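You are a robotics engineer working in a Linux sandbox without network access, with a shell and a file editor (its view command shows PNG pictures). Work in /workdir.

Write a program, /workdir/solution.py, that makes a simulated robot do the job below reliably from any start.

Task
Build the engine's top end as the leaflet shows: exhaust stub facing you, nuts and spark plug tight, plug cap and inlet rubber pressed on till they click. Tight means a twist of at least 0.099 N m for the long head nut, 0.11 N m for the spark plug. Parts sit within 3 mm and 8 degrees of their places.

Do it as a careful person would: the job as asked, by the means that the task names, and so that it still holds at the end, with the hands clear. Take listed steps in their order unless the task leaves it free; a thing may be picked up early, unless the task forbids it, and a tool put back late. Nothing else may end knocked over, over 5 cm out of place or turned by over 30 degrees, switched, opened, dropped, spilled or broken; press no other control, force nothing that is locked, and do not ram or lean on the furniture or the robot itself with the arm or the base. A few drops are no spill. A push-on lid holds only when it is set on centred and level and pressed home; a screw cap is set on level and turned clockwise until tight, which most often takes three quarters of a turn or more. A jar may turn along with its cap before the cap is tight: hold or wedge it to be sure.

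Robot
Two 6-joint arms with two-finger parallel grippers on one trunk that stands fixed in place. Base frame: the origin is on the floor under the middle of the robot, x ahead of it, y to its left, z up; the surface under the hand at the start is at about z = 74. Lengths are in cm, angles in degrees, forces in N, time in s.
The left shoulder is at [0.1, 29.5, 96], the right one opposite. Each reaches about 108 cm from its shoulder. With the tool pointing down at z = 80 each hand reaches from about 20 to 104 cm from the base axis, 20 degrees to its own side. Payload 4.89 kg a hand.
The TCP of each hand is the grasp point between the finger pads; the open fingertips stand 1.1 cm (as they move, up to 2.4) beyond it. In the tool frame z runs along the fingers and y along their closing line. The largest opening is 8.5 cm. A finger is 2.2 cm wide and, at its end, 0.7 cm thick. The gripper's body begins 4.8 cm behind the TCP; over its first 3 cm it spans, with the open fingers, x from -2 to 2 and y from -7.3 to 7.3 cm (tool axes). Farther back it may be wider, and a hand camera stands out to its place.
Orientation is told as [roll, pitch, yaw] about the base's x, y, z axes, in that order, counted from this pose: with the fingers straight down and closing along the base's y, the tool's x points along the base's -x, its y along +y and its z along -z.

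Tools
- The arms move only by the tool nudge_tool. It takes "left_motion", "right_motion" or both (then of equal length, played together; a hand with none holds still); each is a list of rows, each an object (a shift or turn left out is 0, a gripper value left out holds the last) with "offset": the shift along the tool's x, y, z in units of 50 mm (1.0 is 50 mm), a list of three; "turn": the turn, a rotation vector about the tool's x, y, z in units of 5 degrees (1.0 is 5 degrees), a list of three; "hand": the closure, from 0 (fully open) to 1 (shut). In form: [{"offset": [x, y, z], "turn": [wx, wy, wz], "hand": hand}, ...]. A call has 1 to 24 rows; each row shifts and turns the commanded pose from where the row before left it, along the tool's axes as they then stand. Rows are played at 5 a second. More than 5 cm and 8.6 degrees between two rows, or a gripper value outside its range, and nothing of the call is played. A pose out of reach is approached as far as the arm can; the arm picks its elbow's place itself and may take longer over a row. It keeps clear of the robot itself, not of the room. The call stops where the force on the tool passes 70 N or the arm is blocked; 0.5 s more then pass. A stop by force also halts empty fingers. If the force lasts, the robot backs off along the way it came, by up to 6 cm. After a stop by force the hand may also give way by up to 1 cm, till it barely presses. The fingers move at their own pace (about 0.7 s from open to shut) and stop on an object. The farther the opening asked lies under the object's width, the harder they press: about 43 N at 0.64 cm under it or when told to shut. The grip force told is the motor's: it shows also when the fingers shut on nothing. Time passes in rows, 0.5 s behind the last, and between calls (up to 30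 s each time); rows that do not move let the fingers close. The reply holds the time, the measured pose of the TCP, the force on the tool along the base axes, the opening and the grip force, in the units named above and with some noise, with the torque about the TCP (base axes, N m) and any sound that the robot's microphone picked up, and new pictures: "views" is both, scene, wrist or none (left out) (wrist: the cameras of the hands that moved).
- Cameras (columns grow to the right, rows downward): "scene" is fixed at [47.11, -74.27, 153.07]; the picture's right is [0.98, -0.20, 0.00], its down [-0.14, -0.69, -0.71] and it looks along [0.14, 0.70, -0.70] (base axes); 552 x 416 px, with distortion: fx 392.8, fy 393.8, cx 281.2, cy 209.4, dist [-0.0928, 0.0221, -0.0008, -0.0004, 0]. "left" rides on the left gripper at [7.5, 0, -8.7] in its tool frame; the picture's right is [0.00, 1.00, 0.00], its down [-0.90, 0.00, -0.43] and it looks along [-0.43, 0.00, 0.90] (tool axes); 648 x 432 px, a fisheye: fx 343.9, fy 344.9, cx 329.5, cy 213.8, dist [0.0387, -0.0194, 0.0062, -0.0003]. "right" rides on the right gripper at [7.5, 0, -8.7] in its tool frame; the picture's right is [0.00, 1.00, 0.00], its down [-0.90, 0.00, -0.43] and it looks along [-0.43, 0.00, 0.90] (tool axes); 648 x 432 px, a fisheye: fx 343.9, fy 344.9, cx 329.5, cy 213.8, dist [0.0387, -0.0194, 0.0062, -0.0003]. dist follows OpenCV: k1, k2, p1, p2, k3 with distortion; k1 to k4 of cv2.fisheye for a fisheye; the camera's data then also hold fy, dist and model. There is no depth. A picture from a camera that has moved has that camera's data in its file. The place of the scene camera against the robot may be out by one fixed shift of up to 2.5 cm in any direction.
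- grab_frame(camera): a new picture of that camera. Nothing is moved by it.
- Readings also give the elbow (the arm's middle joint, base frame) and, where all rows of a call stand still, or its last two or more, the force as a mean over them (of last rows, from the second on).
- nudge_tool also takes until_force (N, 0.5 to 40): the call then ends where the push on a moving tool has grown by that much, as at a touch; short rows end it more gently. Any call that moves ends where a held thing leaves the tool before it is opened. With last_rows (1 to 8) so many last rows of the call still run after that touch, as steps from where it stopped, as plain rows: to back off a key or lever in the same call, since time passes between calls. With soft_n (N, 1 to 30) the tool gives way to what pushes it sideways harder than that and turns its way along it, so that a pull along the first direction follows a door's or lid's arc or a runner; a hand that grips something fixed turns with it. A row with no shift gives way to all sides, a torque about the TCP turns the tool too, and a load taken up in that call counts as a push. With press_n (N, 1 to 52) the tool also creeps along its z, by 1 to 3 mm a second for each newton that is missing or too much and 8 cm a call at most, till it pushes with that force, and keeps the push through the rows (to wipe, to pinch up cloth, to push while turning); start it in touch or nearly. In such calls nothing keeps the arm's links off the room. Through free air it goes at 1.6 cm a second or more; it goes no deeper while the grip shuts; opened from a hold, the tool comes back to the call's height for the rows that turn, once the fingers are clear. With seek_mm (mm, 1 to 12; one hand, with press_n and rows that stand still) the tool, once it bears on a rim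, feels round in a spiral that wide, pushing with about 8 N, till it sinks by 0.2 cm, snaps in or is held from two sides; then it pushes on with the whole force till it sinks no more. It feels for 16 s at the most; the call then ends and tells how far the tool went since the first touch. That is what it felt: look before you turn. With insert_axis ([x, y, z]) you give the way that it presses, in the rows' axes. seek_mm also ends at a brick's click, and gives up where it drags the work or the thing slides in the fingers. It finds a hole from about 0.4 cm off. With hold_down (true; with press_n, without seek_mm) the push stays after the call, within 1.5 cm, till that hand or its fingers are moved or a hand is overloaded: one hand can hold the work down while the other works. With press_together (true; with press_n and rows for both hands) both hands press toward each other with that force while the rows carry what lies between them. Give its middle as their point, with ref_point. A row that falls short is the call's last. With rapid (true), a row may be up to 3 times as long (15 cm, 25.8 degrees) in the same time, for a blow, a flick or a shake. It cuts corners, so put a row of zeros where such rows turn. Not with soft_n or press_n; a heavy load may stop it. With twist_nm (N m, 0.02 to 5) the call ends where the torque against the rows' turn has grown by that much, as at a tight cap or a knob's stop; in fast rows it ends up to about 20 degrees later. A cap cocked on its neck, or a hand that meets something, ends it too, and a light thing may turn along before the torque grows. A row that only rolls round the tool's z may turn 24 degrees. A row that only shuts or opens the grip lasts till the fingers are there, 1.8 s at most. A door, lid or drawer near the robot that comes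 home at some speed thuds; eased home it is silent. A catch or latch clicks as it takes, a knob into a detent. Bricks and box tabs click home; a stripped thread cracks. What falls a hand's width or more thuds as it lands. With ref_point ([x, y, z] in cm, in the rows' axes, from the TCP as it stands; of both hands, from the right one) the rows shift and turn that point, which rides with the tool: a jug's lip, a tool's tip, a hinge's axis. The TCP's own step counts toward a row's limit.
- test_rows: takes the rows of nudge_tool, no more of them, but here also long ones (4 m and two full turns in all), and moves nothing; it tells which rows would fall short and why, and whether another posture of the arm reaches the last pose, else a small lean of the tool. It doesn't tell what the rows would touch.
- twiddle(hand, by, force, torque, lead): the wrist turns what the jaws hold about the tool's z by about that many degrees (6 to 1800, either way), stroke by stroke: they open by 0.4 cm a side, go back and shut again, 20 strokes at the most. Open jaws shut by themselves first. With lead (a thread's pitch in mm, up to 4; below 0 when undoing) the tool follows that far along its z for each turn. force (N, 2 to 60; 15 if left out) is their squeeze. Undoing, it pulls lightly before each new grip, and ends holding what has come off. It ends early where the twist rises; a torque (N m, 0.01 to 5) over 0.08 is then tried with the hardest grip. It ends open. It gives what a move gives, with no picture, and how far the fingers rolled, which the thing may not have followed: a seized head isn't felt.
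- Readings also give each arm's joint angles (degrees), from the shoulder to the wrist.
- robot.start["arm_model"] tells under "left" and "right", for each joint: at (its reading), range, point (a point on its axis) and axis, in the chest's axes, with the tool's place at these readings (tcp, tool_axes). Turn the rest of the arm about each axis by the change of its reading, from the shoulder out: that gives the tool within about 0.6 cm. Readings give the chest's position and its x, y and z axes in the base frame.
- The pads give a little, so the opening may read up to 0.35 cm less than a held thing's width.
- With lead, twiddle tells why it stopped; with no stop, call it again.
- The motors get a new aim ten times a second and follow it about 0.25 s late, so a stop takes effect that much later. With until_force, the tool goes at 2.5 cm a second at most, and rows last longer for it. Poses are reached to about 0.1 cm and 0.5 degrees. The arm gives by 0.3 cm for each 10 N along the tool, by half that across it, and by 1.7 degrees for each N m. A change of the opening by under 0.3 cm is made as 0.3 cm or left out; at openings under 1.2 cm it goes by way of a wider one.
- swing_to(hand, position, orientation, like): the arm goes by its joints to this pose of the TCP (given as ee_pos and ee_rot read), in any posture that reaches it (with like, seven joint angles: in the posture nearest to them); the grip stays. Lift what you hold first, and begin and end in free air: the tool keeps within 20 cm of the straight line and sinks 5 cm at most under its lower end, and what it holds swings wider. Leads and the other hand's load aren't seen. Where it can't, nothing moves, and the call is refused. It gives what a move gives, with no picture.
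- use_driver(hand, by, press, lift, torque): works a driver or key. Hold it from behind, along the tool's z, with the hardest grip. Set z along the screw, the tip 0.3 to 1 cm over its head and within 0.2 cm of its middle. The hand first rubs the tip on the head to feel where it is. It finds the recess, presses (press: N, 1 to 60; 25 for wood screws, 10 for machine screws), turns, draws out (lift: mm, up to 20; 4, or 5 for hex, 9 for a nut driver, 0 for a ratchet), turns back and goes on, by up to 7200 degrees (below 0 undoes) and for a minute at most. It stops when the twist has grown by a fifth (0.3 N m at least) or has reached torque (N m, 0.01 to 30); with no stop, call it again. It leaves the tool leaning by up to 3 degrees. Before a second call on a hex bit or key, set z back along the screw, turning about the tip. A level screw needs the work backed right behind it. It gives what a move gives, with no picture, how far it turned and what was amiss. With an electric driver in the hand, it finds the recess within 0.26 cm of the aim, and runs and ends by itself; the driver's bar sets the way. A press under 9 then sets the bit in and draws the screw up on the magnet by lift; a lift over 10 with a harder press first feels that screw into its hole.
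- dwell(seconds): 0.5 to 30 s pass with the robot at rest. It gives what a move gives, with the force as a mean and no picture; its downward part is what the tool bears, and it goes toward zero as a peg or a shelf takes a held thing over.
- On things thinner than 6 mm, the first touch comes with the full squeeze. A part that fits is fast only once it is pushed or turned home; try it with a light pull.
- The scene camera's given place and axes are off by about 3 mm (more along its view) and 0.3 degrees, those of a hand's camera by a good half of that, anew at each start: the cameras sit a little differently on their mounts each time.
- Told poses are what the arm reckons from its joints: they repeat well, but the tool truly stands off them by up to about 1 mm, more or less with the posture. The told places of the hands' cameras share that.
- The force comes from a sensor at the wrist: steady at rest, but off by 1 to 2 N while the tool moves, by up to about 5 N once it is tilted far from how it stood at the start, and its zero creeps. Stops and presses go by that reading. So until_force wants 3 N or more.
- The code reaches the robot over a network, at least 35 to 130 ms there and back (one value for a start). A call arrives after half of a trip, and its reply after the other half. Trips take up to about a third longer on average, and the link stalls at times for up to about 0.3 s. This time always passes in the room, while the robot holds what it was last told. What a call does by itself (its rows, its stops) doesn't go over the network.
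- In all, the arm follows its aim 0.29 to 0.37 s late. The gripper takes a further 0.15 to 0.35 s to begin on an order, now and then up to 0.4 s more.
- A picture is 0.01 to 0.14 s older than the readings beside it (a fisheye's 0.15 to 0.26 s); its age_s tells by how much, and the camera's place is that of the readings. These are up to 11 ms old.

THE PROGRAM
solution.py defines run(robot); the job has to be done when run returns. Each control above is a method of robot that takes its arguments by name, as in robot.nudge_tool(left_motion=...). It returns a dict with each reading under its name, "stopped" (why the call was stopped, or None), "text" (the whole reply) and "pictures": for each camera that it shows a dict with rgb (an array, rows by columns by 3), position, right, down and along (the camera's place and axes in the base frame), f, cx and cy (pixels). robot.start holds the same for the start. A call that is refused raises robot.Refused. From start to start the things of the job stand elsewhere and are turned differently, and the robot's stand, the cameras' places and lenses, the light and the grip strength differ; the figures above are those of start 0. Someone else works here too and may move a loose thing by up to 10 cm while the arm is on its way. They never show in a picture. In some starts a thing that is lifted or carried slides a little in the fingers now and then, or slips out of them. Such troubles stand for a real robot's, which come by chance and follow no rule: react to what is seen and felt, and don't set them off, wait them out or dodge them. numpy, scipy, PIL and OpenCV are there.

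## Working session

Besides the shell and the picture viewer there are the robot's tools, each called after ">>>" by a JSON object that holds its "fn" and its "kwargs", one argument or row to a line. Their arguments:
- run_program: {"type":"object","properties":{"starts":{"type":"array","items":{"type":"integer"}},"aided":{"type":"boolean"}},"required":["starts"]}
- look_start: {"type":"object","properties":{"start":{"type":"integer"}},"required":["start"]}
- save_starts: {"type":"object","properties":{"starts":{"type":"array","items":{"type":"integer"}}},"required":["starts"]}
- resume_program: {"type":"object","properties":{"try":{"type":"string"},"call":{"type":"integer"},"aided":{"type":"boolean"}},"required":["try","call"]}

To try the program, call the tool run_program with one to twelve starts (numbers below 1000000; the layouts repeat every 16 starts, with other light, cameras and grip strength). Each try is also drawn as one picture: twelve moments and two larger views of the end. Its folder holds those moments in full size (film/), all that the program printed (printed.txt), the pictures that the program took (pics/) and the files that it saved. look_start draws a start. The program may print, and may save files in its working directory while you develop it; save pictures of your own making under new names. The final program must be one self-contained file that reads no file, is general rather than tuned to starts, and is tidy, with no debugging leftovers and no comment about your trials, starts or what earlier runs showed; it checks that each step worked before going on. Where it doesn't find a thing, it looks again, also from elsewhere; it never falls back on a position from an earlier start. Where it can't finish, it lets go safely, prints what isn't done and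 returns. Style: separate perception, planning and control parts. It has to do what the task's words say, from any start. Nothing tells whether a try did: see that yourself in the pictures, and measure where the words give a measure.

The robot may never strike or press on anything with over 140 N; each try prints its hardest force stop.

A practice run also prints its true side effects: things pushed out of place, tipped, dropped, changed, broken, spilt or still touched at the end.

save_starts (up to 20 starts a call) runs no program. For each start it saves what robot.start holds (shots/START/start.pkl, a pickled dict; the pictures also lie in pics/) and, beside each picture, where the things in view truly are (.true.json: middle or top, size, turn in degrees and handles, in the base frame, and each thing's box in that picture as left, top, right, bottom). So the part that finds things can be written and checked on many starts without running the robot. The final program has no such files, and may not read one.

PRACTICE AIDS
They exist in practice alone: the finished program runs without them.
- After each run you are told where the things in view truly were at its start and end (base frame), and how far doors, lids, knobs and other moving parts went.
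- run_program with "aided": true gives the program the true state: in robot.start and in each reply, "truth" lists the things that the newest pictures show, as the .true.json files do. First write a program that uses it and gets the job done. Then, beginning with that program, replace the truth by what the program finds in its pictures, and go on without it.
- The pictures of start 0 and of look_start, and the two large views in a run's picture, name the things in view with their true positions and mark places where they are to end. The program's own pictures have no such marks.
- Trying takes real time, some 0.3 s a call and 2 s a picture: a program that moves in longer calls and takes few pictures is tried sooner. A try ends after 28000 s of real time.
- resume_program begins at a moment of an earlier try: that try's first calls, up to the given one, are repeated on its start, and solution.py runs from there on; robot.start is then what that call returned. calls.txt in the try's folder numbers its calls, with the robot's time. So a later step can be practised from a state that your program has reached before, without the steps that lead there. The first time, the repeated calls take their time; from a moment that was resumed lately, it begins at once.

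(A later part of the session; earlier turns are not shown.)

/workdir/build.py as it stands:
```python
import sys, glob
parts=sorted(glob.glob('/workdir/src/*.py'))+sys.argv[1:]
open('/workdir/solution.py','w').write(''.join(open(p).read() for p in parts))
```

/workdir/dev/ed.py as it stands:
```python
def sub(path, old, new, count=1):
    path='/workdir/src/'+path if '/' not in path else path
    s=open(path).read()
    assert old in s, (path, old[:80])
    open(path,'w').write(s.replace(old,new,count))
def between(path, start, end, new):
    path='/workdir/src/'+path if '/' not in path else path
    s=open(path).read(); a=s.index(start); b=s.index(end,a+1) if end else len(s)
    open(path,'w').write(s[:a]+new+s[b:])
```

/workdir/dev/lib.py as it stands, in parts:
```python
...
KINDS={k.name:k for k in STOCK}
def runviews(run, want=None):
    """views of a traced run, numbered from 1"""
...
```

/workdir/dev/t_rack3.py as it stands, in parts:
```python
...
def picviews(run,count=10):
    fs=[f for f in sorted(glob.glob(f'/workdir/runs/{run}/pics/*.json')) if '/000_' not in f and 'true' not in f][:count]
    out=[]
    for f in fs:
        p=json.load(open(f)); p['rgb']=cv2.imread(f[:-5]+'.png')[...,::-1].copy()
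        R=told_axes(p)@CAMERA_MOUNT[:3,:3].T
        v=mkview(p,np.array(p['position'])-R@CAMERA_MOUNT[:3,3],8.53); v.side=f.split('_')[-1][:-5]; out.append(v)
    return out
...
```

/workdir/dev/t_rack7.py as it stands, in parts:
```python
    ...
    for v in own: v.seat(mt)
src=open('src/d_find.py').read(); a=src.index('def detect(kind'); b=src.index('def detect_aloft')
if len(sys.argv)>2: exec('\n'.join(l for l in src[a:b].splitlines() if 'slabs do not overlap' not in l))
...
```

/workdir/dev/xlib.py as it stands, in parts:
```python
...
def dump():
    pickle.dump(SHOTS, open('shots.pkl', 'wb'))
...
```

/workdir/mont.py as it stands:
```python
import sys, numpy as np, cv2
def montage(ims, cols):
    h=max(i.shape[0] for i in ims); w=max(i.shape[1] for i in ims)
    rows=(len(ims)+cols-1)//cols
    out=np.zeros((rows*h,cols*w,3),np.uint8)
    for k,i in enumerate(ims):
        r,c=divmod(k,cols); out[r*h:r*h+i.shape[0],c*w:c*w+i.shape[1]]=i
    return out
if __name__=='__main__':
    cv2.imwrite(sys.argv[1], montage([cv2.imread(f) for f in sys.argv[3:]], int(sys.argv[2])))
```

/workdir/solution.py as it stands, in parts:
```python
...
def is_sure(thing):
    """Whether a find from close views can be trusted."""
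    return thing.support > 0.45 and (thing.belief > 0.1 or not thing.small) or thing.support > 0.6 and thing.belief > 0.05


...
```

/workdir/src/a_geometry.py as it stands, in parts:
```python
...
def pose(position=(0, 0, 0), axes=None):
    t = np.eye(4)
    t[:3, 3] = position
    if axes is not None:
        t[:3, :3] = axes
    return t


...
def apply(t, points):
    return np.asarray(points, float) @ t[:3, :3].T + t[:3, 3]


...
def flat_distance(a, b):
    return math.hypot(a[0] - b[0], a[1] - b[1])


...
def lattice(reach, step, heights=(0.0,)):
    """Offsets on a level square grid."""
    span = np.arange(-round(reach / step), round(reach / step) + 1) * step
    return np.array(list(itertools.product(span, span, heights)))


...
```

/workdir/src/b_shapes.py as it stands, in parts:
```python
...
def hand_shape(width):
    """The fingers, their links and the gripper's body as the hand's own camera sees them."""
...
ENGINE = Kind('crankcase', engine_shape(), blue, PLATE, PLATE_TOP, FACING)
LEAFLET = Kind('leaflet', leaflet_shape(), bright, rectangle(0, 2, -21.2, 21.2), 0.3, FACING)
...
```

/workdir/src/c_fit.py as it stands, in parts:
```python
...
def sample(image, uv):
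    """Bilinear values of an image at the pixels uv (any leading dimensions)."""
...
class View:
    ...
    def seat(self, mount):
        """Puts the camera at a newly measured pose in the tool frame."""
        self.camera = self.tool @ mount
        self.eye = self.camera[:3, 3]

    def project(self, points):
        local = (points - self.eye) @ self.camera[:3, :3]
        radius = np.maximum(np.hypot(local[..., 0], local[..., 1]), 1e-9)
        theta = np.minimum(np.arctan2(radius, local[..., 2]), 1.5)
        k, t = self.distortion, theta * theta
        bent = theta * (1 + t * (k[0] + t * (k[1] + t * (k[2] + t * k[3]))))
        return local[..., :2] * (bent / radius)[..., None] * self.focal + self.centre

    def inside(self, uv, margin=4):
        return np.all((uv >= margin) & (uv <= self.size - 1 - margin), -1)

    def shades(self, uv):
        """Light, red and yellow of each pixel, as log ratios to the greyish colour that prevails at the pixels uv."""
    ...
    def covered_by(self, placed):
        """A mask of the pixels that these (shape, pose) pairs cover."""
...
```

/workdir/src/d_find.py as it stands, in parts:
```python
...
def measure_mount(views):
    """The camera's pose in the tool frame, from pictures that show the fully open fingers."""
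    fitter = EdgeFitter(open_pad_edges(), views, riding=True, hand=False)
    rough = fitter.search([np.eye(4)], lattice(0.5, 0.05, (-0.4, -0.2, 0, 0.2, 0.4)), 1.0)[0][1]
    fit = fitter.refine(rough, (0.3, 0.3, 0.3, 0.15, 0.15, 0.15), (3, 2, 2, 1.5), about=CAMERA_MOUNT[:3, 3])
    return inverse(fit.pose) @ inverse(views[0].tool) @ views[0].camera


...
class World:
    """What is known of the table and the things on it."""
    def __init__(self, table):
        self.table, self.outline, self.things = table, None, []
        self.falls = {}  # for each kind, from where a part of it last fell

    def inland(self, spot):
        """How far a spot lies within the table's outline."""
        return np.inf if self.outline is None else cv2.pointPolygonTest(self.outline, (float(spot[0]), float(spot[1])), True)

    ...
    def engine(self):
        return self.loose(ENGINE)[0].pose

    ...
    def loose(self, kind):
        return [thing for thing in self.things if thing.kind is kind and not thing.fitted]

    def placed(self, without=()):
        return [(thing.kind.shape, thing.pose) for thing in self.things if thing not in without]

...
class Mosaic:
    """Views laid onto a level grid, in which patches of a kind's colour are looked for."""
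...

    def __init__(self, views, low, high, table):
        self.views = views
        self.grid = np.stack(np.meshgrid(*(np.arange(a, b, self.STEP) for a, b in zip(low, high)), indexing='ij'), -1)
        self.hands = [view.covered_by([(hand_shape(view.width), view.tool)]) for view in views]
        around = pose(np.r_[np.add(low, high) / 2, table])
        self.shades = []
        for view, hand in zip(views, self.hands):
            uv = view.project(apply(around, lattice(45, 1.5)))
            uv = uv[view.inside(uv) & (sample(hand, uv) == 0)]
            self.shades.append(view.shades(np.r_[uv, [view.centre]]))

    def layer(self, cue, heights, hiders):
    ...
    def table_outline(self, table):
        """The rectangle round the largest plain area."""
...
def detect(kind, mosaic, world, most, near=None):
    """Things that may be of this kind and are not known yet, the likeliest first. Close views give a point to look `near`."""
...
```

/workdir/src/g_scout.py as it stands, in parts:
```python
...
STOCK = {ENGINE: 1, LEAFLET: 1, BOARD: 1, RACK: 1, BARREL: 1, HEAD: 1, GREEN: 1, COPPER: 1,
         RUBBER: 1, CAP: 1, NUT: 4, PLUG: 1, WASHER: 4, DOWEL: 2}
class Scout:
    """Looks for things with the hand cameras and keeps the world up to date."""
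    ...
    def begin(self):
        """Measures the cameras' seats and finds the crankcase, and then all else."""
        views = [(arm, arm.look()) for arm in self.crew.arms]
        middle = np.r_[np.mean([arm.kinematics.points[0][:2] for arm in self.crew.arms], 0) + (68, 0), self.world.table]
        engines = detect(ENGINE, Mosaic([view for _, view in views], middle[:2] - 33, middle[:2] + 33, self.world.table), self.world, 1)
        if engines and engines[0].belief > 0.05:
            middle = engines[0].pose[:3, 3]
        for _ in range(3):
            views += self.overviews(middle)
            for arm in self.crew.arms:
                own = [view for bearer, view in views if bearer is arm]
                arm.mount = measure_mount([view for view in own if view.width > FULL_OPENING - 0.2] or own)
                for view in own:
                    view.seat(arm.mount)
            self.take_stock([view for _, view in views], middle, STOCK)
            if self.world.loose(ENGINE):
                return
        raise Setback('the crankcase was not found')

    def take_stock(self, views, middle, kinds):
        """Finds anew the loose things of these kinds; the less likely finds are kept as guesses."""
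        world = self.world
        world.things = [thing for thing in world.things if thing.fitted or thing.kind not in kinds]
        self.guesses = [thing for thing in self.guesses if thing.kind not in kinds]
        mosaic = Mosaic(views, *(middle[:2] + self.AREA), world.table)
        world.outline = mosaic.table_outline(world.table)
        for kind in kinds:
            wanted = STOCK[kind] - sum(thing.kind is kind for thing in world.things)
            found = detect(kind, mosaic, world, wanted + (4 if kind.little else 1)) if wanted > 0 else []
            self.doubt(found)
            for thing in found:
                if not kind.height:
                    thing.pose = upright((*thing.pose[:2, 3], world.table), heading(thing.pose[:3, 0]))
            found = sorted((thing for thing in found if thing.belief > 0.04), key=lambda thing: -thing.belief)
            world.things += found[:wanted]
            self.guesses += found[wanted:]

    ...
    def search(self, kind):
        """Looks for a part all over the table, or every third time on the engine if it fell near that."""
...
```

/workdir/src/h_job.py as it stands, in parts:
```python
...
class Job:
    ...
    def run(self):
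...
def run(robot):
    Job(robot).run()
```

View /workdir/v/a.png

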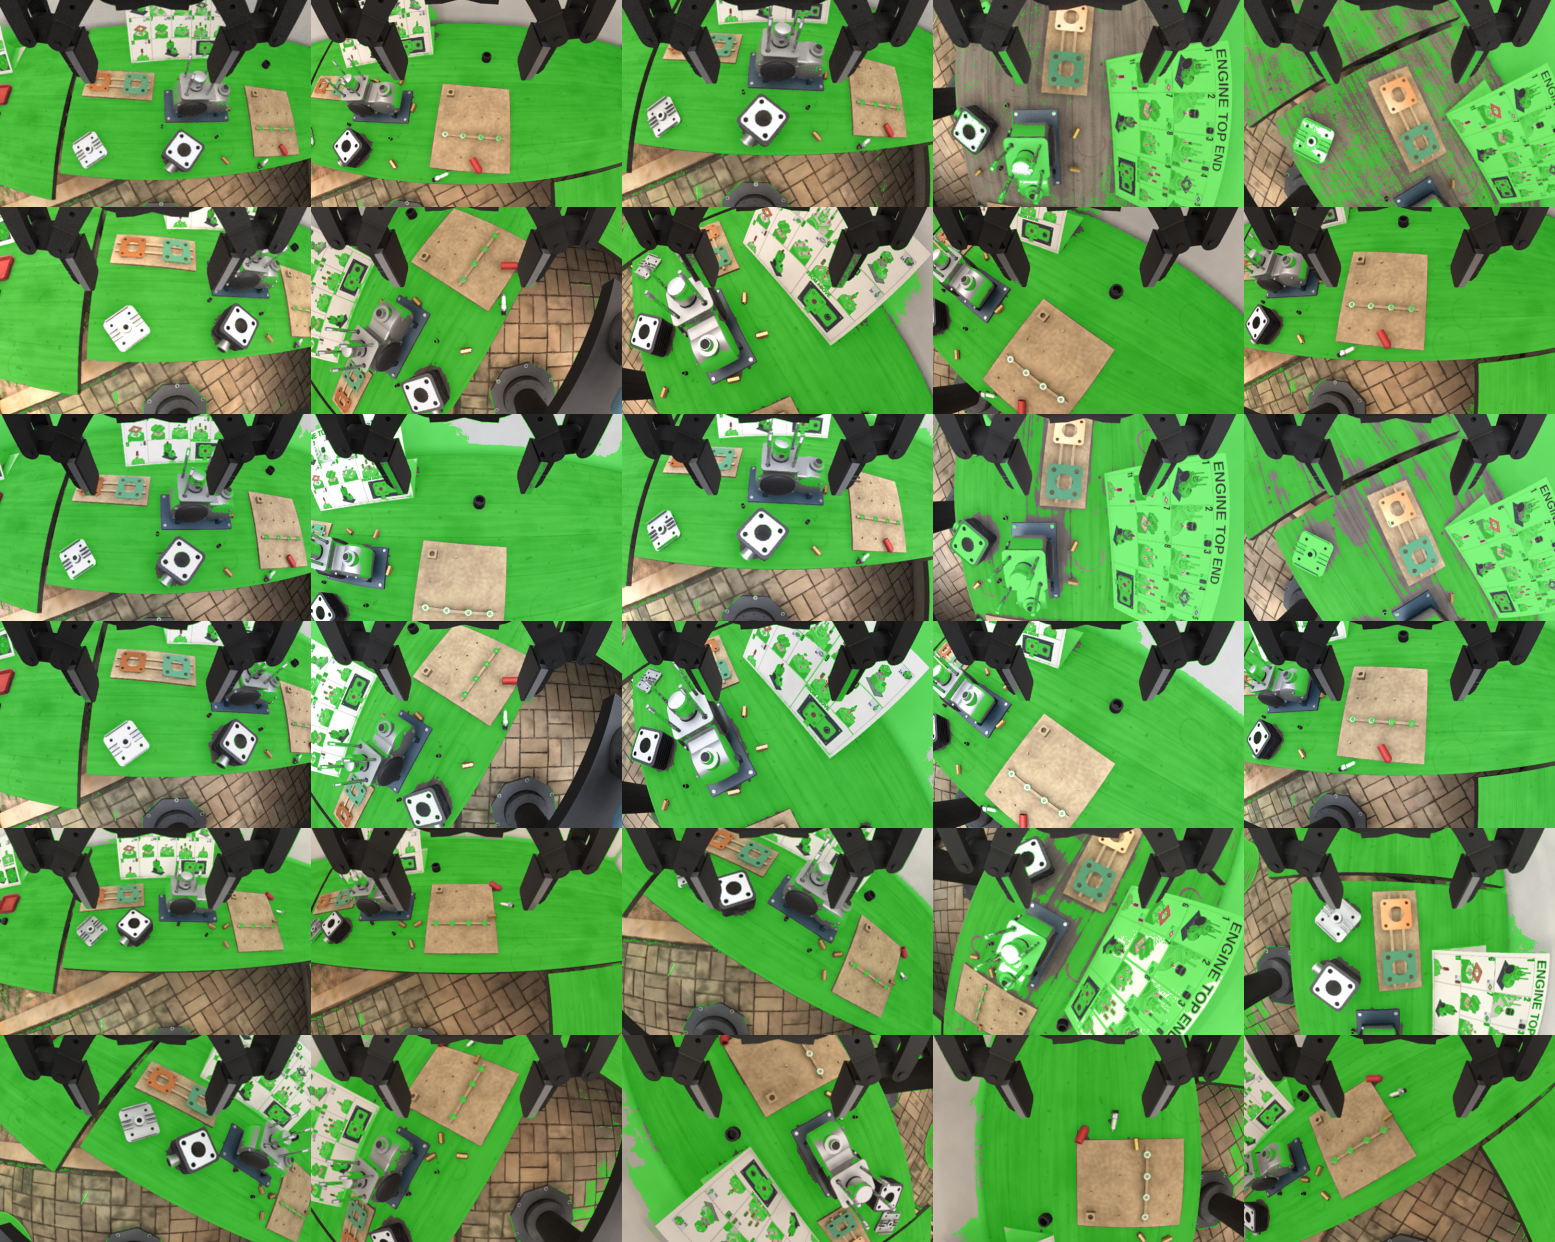

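```bash
cd /workdir; grep -n "Mosaic(" src/*.py; cat > dev/t_ref.py <<'E'
exec(open('dev/lib.py').read())
import multiprocessing as mp, re
M=np.array([[1 / 3, 1, 0.5], [1 / 3, -1, 0.5], [1 / 3, 0, -1]])
def ref(view,uv):
    some=sample(np.log(view.smooth+10),np.r_[uv,[view.centre]])
    middle = np.median(some[np.argsort(np.ptp(some, axis=1))[:len(some) // 2 + 1]], 0)
    for _ in range(3): middle = np.median(some[np.argsort(np.ptp(some - middle, axis=1))[:len(some) // 2 + 1]], 0)
    return middle@M
def one(run):
    V=runviews(run); W=V[11].world; out=[]
    mid=W.engine[:3,3]; W.outline=Mosaic([V[i] for i in range(1,11)],*(mid[:2]+Scout.AREA),74.).table_outline(74.)
    used={}
    for l in open(f'/workdir/runs/{run}/log.txt'):
        m=re.search(r'detect (.*) v\[(\d+), (\d+)\]: \[\s*(\S+)\s+(\S+)',l)
        if m and int(m[2])>10:
            for n in (m[2],m[3]): used[int(n)]=(m[1],float(m[4]),float(m[5]))
    for n in range(1,11): used[n]=('survey',mid[0],mid[1]-8)
    for n,(name,x,y) in used.items():
        if n not in V: continue
        v=V[n]; w=W if n<=10 else v.world
        pts=np.array([x,y,74.])+lattice(45,1.5); uv=v.project(pts)
        ok=v.inside(uv)&(sample(v.covered_by([(hand_shape(v.width),v.tool)]),uv)==0)
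        allm=sample(v.covered_by(w.placed()),uv)==0
        leaf=sample(v.covered_by([(t.kind.shape,t.pose) for t in w.loose(LEAFLET)]),uv)==0
        inl=np.array([W.inland(p)>1 for p in pts])
        if (ok&allm&inl).sum()<10: out.append((run,n,name,0,*[np.zeros(3)]*3)); continue
        t=ref(v,uv[ok&allm&inl])
        out.append((run,n,name,(ok&allm&inl).sum(),ref(v,uv[ok])-t,ref(v,uv[ok&leaf])-t,ref(v,uv[ok&allm])-t))
    return out
runs=[p.split('/')[-2] for p in sorted(glob.glob('/workdir/runs/039*/views.pkl'))]+['038_start36','038_start44','038_start50','038_start51']
with mp.Pool(2) as p: R=sum(p.map(one,runs),[])
pickle.dump(R,open('dev/ref.pkl','wb'))
print(len(R),'few',sum(r[3]==0 for r in R))
for k,name in ((4,'old'),(5,'leaflet'),(6,'all')):
    D=np.array([r[k] for r in R])
    print(name,'light>0.1,0.2,0.3',[(np.abs(D[:,0])>a).sum() for a in (.1,.2,.3)],'colour>.02,.04,.08',[(np.abs(D[:,1:]).max(1)>a).sum() for a in (.02,.04,.08)],'median',np.median(D,0))
for r in R:
    if abs(r[6][0])>0.2 or np.abs(r[6][1:]).max()>0.04: print(*r)
E
timeout 570 python3 dev/t_ref.py
```

```text
src/g_scout.py:66:        engines = detect(ENGINE, Mosaic([view for _, view in views], middle[:2] - 33, middle[:2] + 33, self.world.table), self.world, 1)
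src/g_scout.py:86:        mosaic = Mosaic(views, *(middle[:2] + self.AREA), world.table)
src/g_scout.py:160:            finds = detect(thing.kind, Mosaic(views, thing.middle[:2] - 17, thing.middle[:2] + 17, world.table), world, 3, thing.middle)
858 few 0
old light>0.1,0.2,0.3 [np.int64(154), np.int64(107), np.int64(76)] colour>.02,.04,.08 [np.int64(122), np.int64(92), np.int64(25)] median [-0.011 -0.     0.001]
leaflet light>0.1,0.2,0.3 [np.int64(100), np.int64(61), np.int64(42)] colour>.02,.04,.08 [np.int64(72), np.int64(46), np.int64(13)] median [-0.015  0.     0.002]
all light>0.1,0.2,0.3 [np.int64(59), np.int64(34), np.int64(27)] colour>.02,.04,.08 [np.int64(33), np.int64(26), np.int64(7)] median [0. 0. 0.]
039_start101 11 inlet rubber 285 [ 0.315 -0.038 -0.06 ] [ 0.315 -0.038 -0.06 ] [ 0.343 -0.036 -0.056]
039_start101 85 head nut 100 [-0.179  0.007  0.061] [-0.179  0.007  0.061] [-0.419  0.008  0.026]
039_start105 16 dowel 246 [ 0.344 -0.041 -0.071] [ 0.344 -0.041 -0.071] [ 0.392 -0.044 -0.07 ]
039_start105 22 dowel 101 [-0.842  0.017  0.022] [-0.842  0.017  0.022] [-1.033 -0.032 -0.082]
039_start105 77 head nut 265 [ 0.37  -0.046 -0.061] [ 0.37  -0.046 -0.061] [ 0.4   -0.045 -0.067]
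039_start105 90 head nut 88 [-1.148 -0.039 -0.093] [-1.148 -0.039 -0.093] [-1.159 -0.035 -0.095]
039_start105 98 head nut 169 [-0.279  0.02   0.011] [-0.279  0.02   0.011] [-0.238 -0.001  0.007]
039_start106 81 head nut 132 [-0.465  0.015  0.023] [-0.465  0.015  0.023] [-0.332  0.015  0.023]
039_start107 57 washer 116 [-0.325  0.009  0.03 ] [-0.325  0.009  0.03 ] [-0.397 -0.005  0.016]
039_start107 85 head nut 277 [ 0.393 -0.05  -0.072] [ 0.393 -0.05  -0.072] [ 0.423 -0.046 -0.074]
039_start107 112 plug cap 219 [ 0.513 -0.049 -0.077] [-0.024 -0.001 -0.   ] [ 0.161 -0.028 -0.047]
039_start108 12 inlet rubber 97 [-0.205  0.005 -0.014] [-0.205  0.005 -0.014] [-1.138 -0.039 -0.086]
039_start109 11 inlet rubber 229 [ 0.329 -0.043 -0.073] [ 0.332 -0.047 -0.074] [ 0.347 -0.045 -0.076]
039_start109 131 plug cap 145 [-0.889 -0.133 -0.175] [-0.889 -0.133 -0.175] [-0.922 -0.159 -0.189]
039_start110 11 inlet rubber 278 [ 0.383 -0.038 -0.064] [ 0.384 -0.038 -0.066] [ 0.434 -0.042 -0.067]
039_start110 45 barrel 246 [-0.874 -0.052 -0.124] [-0.874 -0.052 -0.124] [-1.296 -0.024 -0.041]
039_start110 70 washer 120 [-1.284 -0.01  -0.041] [-1.284 -0.01  -0.041] [-1.304 -0.014 -0.039]
039_start110 115 head nut 305 [ 0.366 -0.047 -0.06 ] [ 0.366 -0.047 -0.06 ] [ 0.37  -0.045 -0.061]
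039_start110 127 head nut 151 [-1.228 -0.028 -0.057] [-1.228 -0.028 -0.057] [-1.235 -0.025 -0.061]
039_start110 145 spark plug 44 [-1.319 -0.027 -0.057] [-1.319 -0.027 -0.057] [-1.328 -0.029 -0.059]
039_start110 152 plug cap 106 [-1.285 -0.024 -0.044] [-1.285 -0.024 -0.044] [-1.289 -0.027 -0.045]
039_start96 24 dowel 155 [-1.152 -0.038 -0.066] [-1.152 -0.038 -0.066] [-1.154 -0.04  -0.067]
039_start96 35 barrel 284 [-0.696 -0.055 -0.108] [-0.696 -0.055 -0.108] [-1.096 -0.03  -0.057]
039_start97 12 inlet rubber 101 [-0.222 -0.017 -0.013] [-0.222 -0.017 -0.013] [-0.256  0.003  0.004]
039_start97 17 dowel 132 [-0.672  0.001 -0.025] [-0.672  0.001 -0.025] [-0.822 -0.035 -0.05 ]
039_start97 23 dowel 188 [-0.28  -0.024 -0.01 ] [-0.28  -0.024 -0.01 ] [-0.267  0.015  0.024]
039_start97 112 spark plug 94 [-1.121 -0.044 -0.086] [-1.121 -0.044 -0.086] [-1.134 -0.048 -0.089]
039_start98 76 head nut 338 [-0.019  0.003  0.004] [-0.019  0.002  0.005] [ 0.121 -0.034 -0.063]
039_start98 94 head nut 143 [-1.277 -0.037 -0.081] [-1.277 -0.037 -0.081] [-1.281 -0.035 -0.08 ]
038_start36 11 inlet rubber 201 [ 0.332 -0.043 -0.05 ] [ 0.287 -0.042 -0.047] [ 0.307 -0.04  -0.049]
038_start36 34 barrel 388 [ 0.244 -0.006 -0.012] [ 0.244 -0.006 -0.012] [ 0.277 -0.005 -0.014]
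038_start36 40 copper gasket 248 [ 0.205 -0.006 -0.015] [ 0.206 -0.006 -0.015] [ 0.214 -0.005 -0.016]
038_start44 18 dowel 114 [-0.457  0.024  0.014] [-0.457  0.024  0.014] [-0.289  0.013  0.002]
038_start44 55 dowel 111 [ 0.067 -0.002  0.003] [ 0.067 -0.002  0.003] [ 0.215 -0.032 -0.073]
038_start44 73 dowel 299 [ 0.282 -0.037 -0.054] [ 0.317 -0.041 -0.057] [ 0.333 -0.037 -0.062]
038_start50 84 head nut 160 [-0.962 -0.041 -0.085] [-0.962 -0.041 -0.085] [-0.969 -0.039 -0.088]
```

```bash
cd /workdir; python3 - <<'E'
exec(open('dev/ed.py').read())
sub('src/d_find.py',
"""    def __init__(self, views, low, high, table):
        self.views = views
""",
"""    def __init__(self, views, low, high, world):
        \"\"\"Each view's colours are taken against those of the bare table in it.\"\"\"
        self.views = views
""")
sub('src/d_find.py',
"""        around = pose(np.r_[np.add(low, high) / 2, table])
        self.shades = []
        for view, hand in zip(views, self.hands):
            uv = view.project(apply(around, lattice(45, 1.5)))
            uv = uv[view.inside(uv) & (sample(hand, uv) == 0)]
            self.shades.append(view.shades(np.r_[uv, [view.centre]]))
""",
"""        spots = np.r_[np.add(low, high) / 2, world.table] + lattice(45, 1.5)
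        inland = np.array([world.inland(spot) > 1 for spot in spots])
        self.shades = []
        for view, hand in zip(views, self.hands):
            uv = view.project(spots)
            bare = view.inside(uv) & (sample(hand | view.covered_by(world.placed()), uv) == 0)
            if np.sum(bare & inland) >= 20:
                bare &= inland
            self.shades.append(view.shades(np.r_[uv[bare], [view.centre]]))
""")
sub('src/g_scout.py',
"""        engines = detect(ENGINE, Mosaic([view for _, view in views], middle[:2] - 33, middle[:2] + 33, self.world.table), self.world, 1)
""",
"""        engines = detect(ENGINE, Mosaic([view for _, view in views], middle[:2] - 33, middle[:2] + 33, self.world), self.world, 1)
""")
sub('src/g_scout.py',
"""            self.take_stock([view for _, view in views], middle, STOCK)
""",
"""            for kinds in ([LEAFLET], STOCK):  # the leaflet's white is not to be taken for the table's colour
                self.take_stock([view for _, view in views], middle, kinds)
""")
sub('src/g_scout.py',
"""        world.things = [thing for thing in world.things if thing.fitted or thing.kind not in kinds]
        self.guesses = [thing for thing in self.guesses if thing.kind not in kinds]
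        mosaic = Mosaic(views, *(middle[:2] + self.AREA), world.table)
        world.outline = mosaic.table_outline(world.table)
""",
"""        mosaic = Mosaic(views, *(middle[:2] + self.AREA), world)
        world.outline = mosaic.table_outline(world.table)
        world.things = [thing for thing in world.things if thing.fitted or thing.kind not in kinds]
        self.guesses = [thing for thing in self.guesses if thing.kind not in kinds]
""")
sub('src/g_scout.py',
"""thing.middle[:2] + 17, world.table), world, 3, thing.middle)""",
"""thing.middle[:2] + 17, world), world, 3, thing.middle)""")
E
ls bak | tail -3; ls bak/tight_click* | head; cat bak.sh
cat > dev/t_ref2.py <<'E'
"""whole survey, old against new code"""
import sys,glob
exec(open('dev/t_rack3.py').read().split("def one")[0])
OLD={}
for f in sorted(glob.glob('/workdir/bak/tight_click/src/*.py') or glob.glob('/workdir/bak/tight_click/*_*.py')): exec(compile(open(f).read(),f,'exec'),OLD)
def one(run):
    views=picviews(run); middle=np.array([68.,0,74]); world=World(74.)
    e=detect(ENGINE, Mosaic(views[:2], middle[:2] - 33, middle[:2] + 33, world), world, 1)
    if e and e[0].belief>0.05: middle=e[0].pose[:3,3]
    for side in ('left','right'):
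        own=[v for v in views if v.side==side]; mt=measure_mount(own)
        for v in own: v.seat(mt)
    class C: pass
    c=C(); c.world=world; s=Scout(c)
    for kinds in ([LEAFLET],STOCK): s.take_stock(views,middle,kinds)
    c2=C(); c2.world=OLD['World'](74.); s2=OLD['Scout'](c2); s2.take_stock(views,middle,OLD['STOCK'])
    out=[run[-3:],'outl',np.r_[world.outline.min(0),world.outline.max(0)].round(0).tolist(),'n',len(world.things),len(c2.world.things)]
    for t in world.things:
        o=[u for u in c2.world.things if u.kind.name==t.kind.name and flat_distance(u.middle,t.middle)<1]
        if not o: out.append(f'\n    NEW {t.kind.name} {t.middle[:2].round(1)} b{t.belief:.2f}')
        elif abs(o[0].belief-t.belief)>0.25*o[0].belief: out.append(f'{t.kind.name[:8]} {o[0].belief:.2f}>{t.belief:.2f};')
    for u in c2.world.things:
        if not [t for t in world.things if u.kind.name==t.kind.name and flat_distance(u.middle,t.middle)<1]: out.append(f'\n    GONE {u.kind.name} {u.middle[:2].round(1)} b{u.belief:.2f}')
    return ' '.join(map(str,out))
runs=[p.split('/')[-1] for p in sorted(glob.glob('/workdir/runs/054*'))+sorted(glob.glob('/workdir/runs/040*'))]
with mp.Pool(2) as p:
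    for s in p.imap(one,runs): print(s,flush=True)
E
timeout 575 python3 dev/t_ref2.py
```

```text
src_311828_before_recovery.tgz
src_311839_recovery1.tgz
src_312035_washer_ring.tgz
#!/bin/bash
mkdir -p /workdir/bak && tar czf /workdir/bak/src_$(date +%d%H%M)_$1.tgz -C /workdir src NOTES.md dev/trace.py dev/lib.pyls: cannot access 'bak/tight_click*': No such file or directory
multiprocessing.pool.RemoteTraceback: 
"""
Traceback (most recent call last):
  File "/workdir/dev/t_ref2.py", line 16, in one
    c2=C(); c2.world=OLD['World'](74.); s2=OLD['Scout'](c2); s2.take_stock(views,middle,OLD['STOCK'])
                     ~~~^^^^^^^^^
KeyError: 'World'
"""

The above exception was the direct cause of the following exception:

Traceback (most recent call last):
  File "/workdir/dev/t_ref2.py", line 27, in <module>
    for s in p.imap(one,runs): print(s,flush=True)
             ~~~~~~^^^^^^^^^^
KeyError: 'World'
```

```bash
cd /workdir; sed -i "s#^for f in sorted(glob.glob('/workdir/bak/tight_click.*#exec(compile(open('/workdir/runs/054_start218/solution.py').read(),'old','exec'),OLD)#" dev/t_ref2.py; sed -i "s#^OLD={}#OLD={'__name__':'__main__'}#" dev/t_ref2.py; timeout 575 python3 dev/t_ref2.py
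```

```text
212 outl [49.0, -65.0, 108.0, 47.0] n 21 21 leaflet 0.13>0.18;
213 outl [60.0, -65.0, 118.0, 47.0] n 21 21
214 outl [45.0, -65.0, 103.0, 47.0] n 21 21
215 outl [50.0, -65.0, 108.0, 47.0] n 21 21
216 outl [50.0, -65.0, 108.0, 47.0] n 21 21
217 outl [50.0, -65.0, 108.0, 47.0] n 21 21
218 outl [50.0, -65.0, 108.0, 47.0] n 21 21
219 outl [50.0, -65.0, 108.0, 47.0] n 21 21
220 outl [50.0, -65.0, 108.0, 47.0] n 21 21
221 outl [59.0, -65.0, 117.0, 47.0] n 21 21
222 outl [39.0, -75.0, 98.0, 37.0] n 21 17 leaflet 0.12>0.19; 
    NEW gasket rack [73.5 18.3] b0.55 
    NEW barrel [47.7 -3.6] b0.52 
    NEW head [48.3 26. ] b0.48 
    NEW green gasket [72.9 11.3] b0.54 
    NEW copper gasket [74.1 25.3] b0.40 
    NEW dowel [56.8  2.2] b0.33 
    GONE gasket rack [ 66.1 -45.6] b0.12 
    GONE dowel [ 83.4 -19.7] b0.08
223 outl [50.0, -65.0, 108.0, 47.0] n 21 21
200 outl [49.0, -65.0, 108.0, 47.0] n 21 21
201 outl [50.0, -65.0, 108.0, 47.0] n 21 21
```

```bash
cd /workdir; pkill -f t_ref2; cat > dev/t_ref3.py <<'E'
"""close-ups whose reference colour changes: old against new"""
exec(open('dev/lib.py').read())
import multiprocessing as mp, re
OLD={'__name__':'__main__'}; exec(compile(open('/workdir/runs/054_start218/solution.py').read(),'old','exec'),OLD)
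R=pickle.load(open('dev/ref.pkl','rb'))
odd={(r[0],r[1]) for r in R if abs(r[4][0])>0.15 or np.abs(r[4][1:]).max()>0.03}
def one(run):
    V=runviews(run); W=V[11].world; out=[]
    mid=W.engine[:3,3]; outline=Mosaic([V[i] for i in range(1,11)],*(mid[:2]+Scout.AREA),W).table_outline(74.)
    for l in open(f'/workdir/runs/{run}/log.txt'):
        m=re.search(r'detect (.*) v\[(\d+), (\d+)\]: \[\s*(\S+)\s+(\S+)',l)
        if not m or int(m[2])<=10: continue
        a,b=int(m[2]),int(m[3]); kind=KINDS[m[1]]
        if not ({(run,a),(run,b)}&odd) or l.count(';')>2: continue
        w=V[b].world; w.outline=outline; spot=np.array([float(m[4]),float(m[5]),75.])
        t=min(w.loose(kind),key=lambda t:flat_distance(t.middle,spot),default=None)
        if t is None or flat_distance(t.middle,spot)>3: continue
        w.things.remove(t); views=[V[a],V[b]]; lo,hi=t.middle[:2]-17,t.middle[:2]+17
        mo=Mosaic(views,lo,hi,w); new=detect(kind,mo,w,3,t.middle)
        mo.shades=OLD['Mosaic'](views,lo,hi,74.).shades; old=detect(kind,mo,w,3,t.middle)
        d=lambda f:'-' if not f else 'c%.2f s%.2f d%.2f%s'%(f[0].contrast,f[0].support,flat_distance(f[0].middle,spot),'' if is_sure(f[0]) else ' UNSURE')
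        out.append(f'{run[-3:]} v{b} {kind.name[:10]:10} old {d(old)} | new {d(new)}')
    return '\n'.join(out)
runs=sorted({r[0] for r in R})
with mp.Pool(2) as p:
    for s in p.imap(one,runs): print(s,flush=True)
E
timeout 560 python3 dev/t_ref3.py
```

```text
t36 v12 inlet rubb old c0.57 s0.79 d0.00 | new c0.65 s0.80 d0.00
t36 v18 dowel      old c0.55 s0.85 d0.00 | new c0.55 s0.85 d0.00
t36 v24 dowel      old c0.44 s0.84 d0.00 | new c0.45 s0.84 d0.00
t36 v30 green gask old c0.61 s0.98 d0.00 | new c0.61 s0.98 d0.00
t36 v35 barrel     old c0.53 s0.95 d0.00 | new c0.56 s0.95 d0.00
t36 v41 copper gas old c0.50 s0.99 d0.00 | new c0.52 s0.99 d0.00
t36 v46 head       old c0.56 s0.84 d0.00 | new c0.58 s0.84 d0.00
t36 v90 head nut   old c0.72 s0.72 d0.00 | new c0.72 s0.72 d0.00
t36 v98 head nut   old c0.72 s0.78 d0.00 | new c0.72 s0.78 d0.00
t44 v18 dowel      old c0.49 s0.86 d0.00 | new c0.49 s0.86 d0.00
t44 v74 dowel      old c0.52 s0.82 d0.01 | new c0.52 s0.82 d0.01
t44 v80 green gask old c0.61 s0.97 d0.00 | new c0.61 s0.97 d0.00
t44 v85 barrel     old c0.52 s0.91 d0.00 | new c0.56 s0.91 d0.00
t44 v100 washer     old c0.65 s0.97 d0.00 | new c0.75 s0.97 d0.00
t44 v144 spark plug old c0.31 s0.72 d0.00 | new c0.53 s0.72 d0.00
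t50 v26 dowel      old c0.16 s0.79 d0.00 | new c0.15 s0.79 d0.00
t50 v32 green gask old c0.62 s0.98 d0.00 | new c0.62 s0.98 d0.00
t50 v84 head nut   old c0.72 s0.84 d0.00 | new c0.70 s0.84 d0.00
t51 v12 inlet rubb old c0.57 s0.84 d0.00 | new c0.55 s0.84 d0.00
t51 v32 green gask old c0.61 s0.97 d0.00 | new c0.61 s0.97 d0.00
t51 v80 head nut   old c0.73 s0.79 d0.00 | new c0.76 s0.79 d0.00
101 v12 inlet rubb old c0.49 s0.83 d0.00 | new c0.70 s0.83 d0.00
101 v30 green gask old c0.59 s0.95 d0.00 | new c0.60 s0.95 d0.00
101 v79 head nut   old c0.72 s0.91 d0.00 | new c0.71 s0.91 d0.00
101 v85 head nut   old c0.41 s0.78 d0.00 | new c0.48 s0.78 d0.00
101 v91 head nut   old c0.58 s0.91 d0.00 | new c0.52 s0.91 d0.00
101 v106 plug cap   old c0.74 s0.86 d0.01 | new c0.74 s0.86 d0.01
103 v17 dowel      old c0.58 s0.86 d0.00 | new c0.58 s0.86 d0.00
103 v23 dowel      old c0.41 s0.93 d0.00 | new c0.41 s0.93 d0.00
103 v29 green gask old c0.61 s0.93 d0.00 | new c0.61 s0.93 d0.00
103 v47 copper gas old c0.60 s0.99 d0.00 | new c0.59 s0.99 d0.00
103 v95 head nut   old c0.72 s0.93 d0.00 | new c0.71 s0.93 d0.00
105 v12 inlet rubb old c0.44 s0.80 d0.00 | new c0.68 s0.80 d0.00
105 v17 dowel      old c0.50 s0.78 d0.00 | new c0.50 s0.78 d0.00
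105 v23 dowel      old c0.57 s0.81 d0.01 | new c0.56 s0.81 d0.01
105 v29 green gask old c0.61 s0.97 d0.00 | new c0.61 s0.97 d0.00
105 v78 head nut   old c0.62 s0.90 d0.00 | new c0.62 s0.90 d0.00
105 v84 head nut   old c0.64 s0.86 d0.00 | new c0.63 s0.86 d0.00
105 v90 head nut   old c0.60 s0.83 d0.01 | new c0.59 s0.83 d0.01
105 v99 head nut   old c0.55 s0.75 d0.00 | new c0.57 s0.75 d0.00
105 v105 spark plug old c0.26 s0.72 d0.00 | new c0.61 s0.72 d0.00
106 v12 inlet rubb old c0.32 s0.80 d0.00 | new c0.66 s0.80 d0.00
106 v30 green gask old c0.60 s0.98 d0.00 | new c0.60 s0.98 d0.00
106 v50 washer     old c0.60 s0.94 d0.01 | new c0.65 s0.94 d0.01
106 v82 head nut   old c0.34 s0.84 d0.00 | new c0.36 s0.84 d0.00
106 v88 head nut   old c0.66 s0.69 d0.01 | new c0.65 s0.69 d0.01
107 v18 dowel      old c0.53 s0.87 d0.00 | new c0.53 s0.87 d0.00
107 v37 green gask old c0.61 s0.97 d0.00 | new c0.61 s0.97 d0.00
107 v57 washer     old c0.65 s0.94 d0.00 | new c0.73 s0.94 d0.00
107 v77 head nut   old c0.77 s0.90 d0.00 | new c0.72 s0.90 d0.00
107 v86 head nut   old c0.73 s0.92 d0.01 | new c0.71 s0.92 d0.01
107 v98 head nut   old c0.73 s0.89 d0.00 | new c0.72 s0.89 d0.00
107 v106 spark plug old c0.25 s0.67 d0.01 | new c0.59 s0.69 d0.01
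107 v113 plug cap   old c0.79 s0.89 d0.01 | new c0.79 s0.89 d0.01
108 v12 inlet rubb old c0.68 s0.81 d0.00 | new c0.71 s0.81 d0.00
108 v23 dowel      old c0.42 s0.84 d0.01 | new c0.42 s0.84 d0.01
108 v29 green gask old c0.61 s0.98 d0.00 | new c0.62 s0.98 d0.00
108 v34 barrel     old c0.50 s0.93 d0.00 | new c0.55 s0.93 d0.00
108 v93 spark plug old c0.30 s0.63 d0.00 | new c0.60 s0.63 d0.00
109 v12 inlet rubb old c0.46 s0.77 d0.01 | new c0.64 s0.77 d0.01
109 v19 dowel      old c0.53 s0.84 d0.01 | new c0.53 s0.84 d0.01
109 v31 green gask old c0.60 s0.96 d0.00 | new c0.60 s0.96 d0.00
109 v75 head nut   old c0.72 s0.89 d0.00 | new c0.69 s0.89 d0.00
109 v84 head nut   old c0.52 s0.76 d0.00 | new c0.53 s0.76 d0.00
109 v90 head nut   old c0.70 s0.75 d0.00 | new c0.69 s0.75 d0.00
109 v132 plug cap   old c0.77 s0.80 d0.00 | new c0.75 s0.80 d0.00
110 v12 inlet rubb old c0.36 s0.80 d0.00 | new c0.62 s0.80 d0.00
110 v31 dowel      old c0.59 s0.87 d0.00 | new c0.59 s0.87 d0.00
110 v37 green gask old c0.60 s0.96 d0.01 | new c0.61 s0.96 d0.01
110 v40 green gask old c0.59 s0.99 d0.00 | new c0.59 s0.99 d0.00
110 v45 barrel     old c0.22 s0.93 d0.00 | new c0.35 s0.93 d0.00
110 v60 copper gas old c0.29 s0.97 d0.00 | new c0.28 s0.97 d0.00
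110 v70 washer     old c0.22 s0.94 d0.00 | new c0.56 s0.94 d0.00
110 v90 head nut   old c0.72 s0.79 d0.01 | new c0.72 s0.79 d0.01
110 v112 head nut   old c0.56 s0.77 d0.00 | new c0.55 s0.77 d0.00
110 v115 head nut   old c0.73 s0.86 d0.00 | new c0.72 s0.86 d0.00
110 v127 head nut   old c0.75 s0.86 d0.00 | new c0.72 s0.86 d0.00
110 v146 spark plug old c0.32 s0.73 d0.00 | new c0.36 s0.73 d0.00
110 v152 plug cap   old c0.68 s0.93 d0.00 | new c0.67 s0.93 d0.00
111 v36 green gask old c0.59 s0.93 d0.00 | new c0.59 s0.93 d0.00
111 v100 spark plug old c0.41 s0.64 d0.00 | new c0.64 s0.64 d0.00
111 v109 plug cap   old c0.77 s0.82 d0.00 | new c0.77 s0.82 d0.00
t96 v12 inlet rubb old c0.55 s0.79 d0.00 | new c0.63 s0.79 d0.00
t96 v24 dowel      old c0.43 s0.94 d0.00 | new c0.43 s0.94 d0.00
t96 v30 green gask old c0.61 s0.98 d0.01 | new c0.61 s0.98 d0.01
t96 v35 barrel     old c0.24 s0.95 d0.01 | new c0.55 s0.95 d0.01
t96 v77 head nut   old c0.65 s0.79 d0.00 | new c0.64 s0.79 d0.00
t96 v95 spark plug old c0.60 s0.63 d0.00 | new c0.54 s0.63 d0.00
t96 v98 spark plug old c0.53 s0.73 d0.01 | new c0.52 s0.73 d0.00
t97 v12 inlet rubb old c0.64 s0.82 d0.01 | new c0.65 s0.82 d0.01
t97 v18 dowel      old c0.51 s0.81 d0.00 | new c0.52 s0.81 d0.00
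t97 v24 dowel      old c0.57 s0.84 d0.00 | new c0.57 s0.84 d0.00
t97 v30 green gask old c0.61 s0.94 d0.00 | new c0.61 s0.94 d0.00
t97 v40 barrel     old c0.56 s0.93 d0.00 | new c0.57 s0.93 d0.00
t97 v102 head nut   old c0.71 s0.82 d0.00 | new c0.71 s0.82 d0.00
t97 v104 head nut   old c0.71 s0.89 d0.00 | new c0.70 s0.89 d0.00
t97 v117 spark plug old c0.49 s0.63 d0.00 | new c0.56 s0.62 d0.02
t97 v123 plug cap   old c0.78 s0.80 d0.00 | new c0.77 s0.80 d0.00
t98 v24 dowel      old c0.16 s0.89 d0.01 | new c0.17 s0.89 d0.01
t98 v37 green gask old c0.61 s0.96 d0.00 | new c0.61 s0.96 d0.00
t98 v42 barrel     old c0.50 s0.94 d0.00 | new c0.54 s0.95 d0.00
t98 v52 head       old c0.58 s0.78 d0.00 | new c0.61 s0.78 d0.00
t98 v95 head nut   old c0.43 s0.86 d0.00 | new c0.37 s0.86 d0.00
```

```bash
cd /workdir; ./bak.sh bare_table; python3 build.py; python3 dev/lint.py | grep -v "unused local\|lone attr"; awk 'length>140' solution.py | wc -l; python3 -c "import ast;ast.parse(open('solution.py').read())"; diff runs/054_start218/solution.py solution.py; grep -n "log(\|pickle\|open(" solution.py | head
```

```text
lines 2559 longest 139
0
813c813,814
<     def __init__(self, views, low, high, table):
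---
>     def __init__(self, views, low, high, world):
>         """Each view's colours are taken against those of the bare table in it."""
817c818,819
<         around = pose(np.r_[np.add(low, high) / 2, table])
---
>         spots = np.r_[np.add(low, high) / 2, world.table] + lattice(45, 1.5)
>         inland = np.array([world.inland(spot) > 1 for spot in spots])
820,822c822,826
<             uv = view.project(apply(around, lattice(45, 1.5)))
<             uv = uv[view.inside(uv) & (sample(hand, uv) == 0)]
<             self.shades.append(view.shades(np.r_[uv, [view.centre]]))
---
>             uv = view.project(spots)
>             bare = view.inside(uv) & (sample(hand | view.covered_by(world.placed()), uv) == 0)
>             if np.sum(bare & inland) >= 20:
>                 bare &= inland
>             self.shades.append(view.shades(np.r_[uv[bare], [view.centre]]))
995a1000
>     patches = [patch for patch in patches if kind.height or world.floor(patch[1:3]) == world.table]  # slabs do not overlap
1980c1985
<         engines = detect(ENGINE, Mosaic([view for _, view in views], middle[:2] - 33, middle[:2] + 33, self.world.table), self.world, 1)
---
>         engines = detect(ENGINE, Mosaic([view for _, view in views], middle[:2] - 33, middle[:2] + 33, self.world), self.world, 1)
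1990c1995,1996
<             self.take_stock([view for _, view in views], middle, STOCK)
---
>             for kinds in ([LEAFLET], STOCK):  # the leaflet's white is not to be taken for the table's colour
>                 self.take_stock([view for _, view in views], middle, kinds)
1997a2004,2005
>         mosaic = Mosaic(views, *(middle[:2] + self.AREA), world)
>         world.outline = mosaic.table_outline(world.table)
2000,2001d2007
<         mosaic = Mosaic(views, *(middle[:2] + self.AREA), world.table)
<         world.outline = mosaic.table_outline(world.table)
2074c2080
<             finds = detect(thing.kind, Mosaic(views, thing.middle[:2] - 17, thing.middle[:2] + 17, world.table), world, 3, thing.middle)
---
>             finds = detect(thing.kind, Mosaic(views, thing.middle[:2] - 17, thing.middle[:2] + 17, world), world, 3, thing.middle)
591:        logs = np.log(self.smooth + 10)
```

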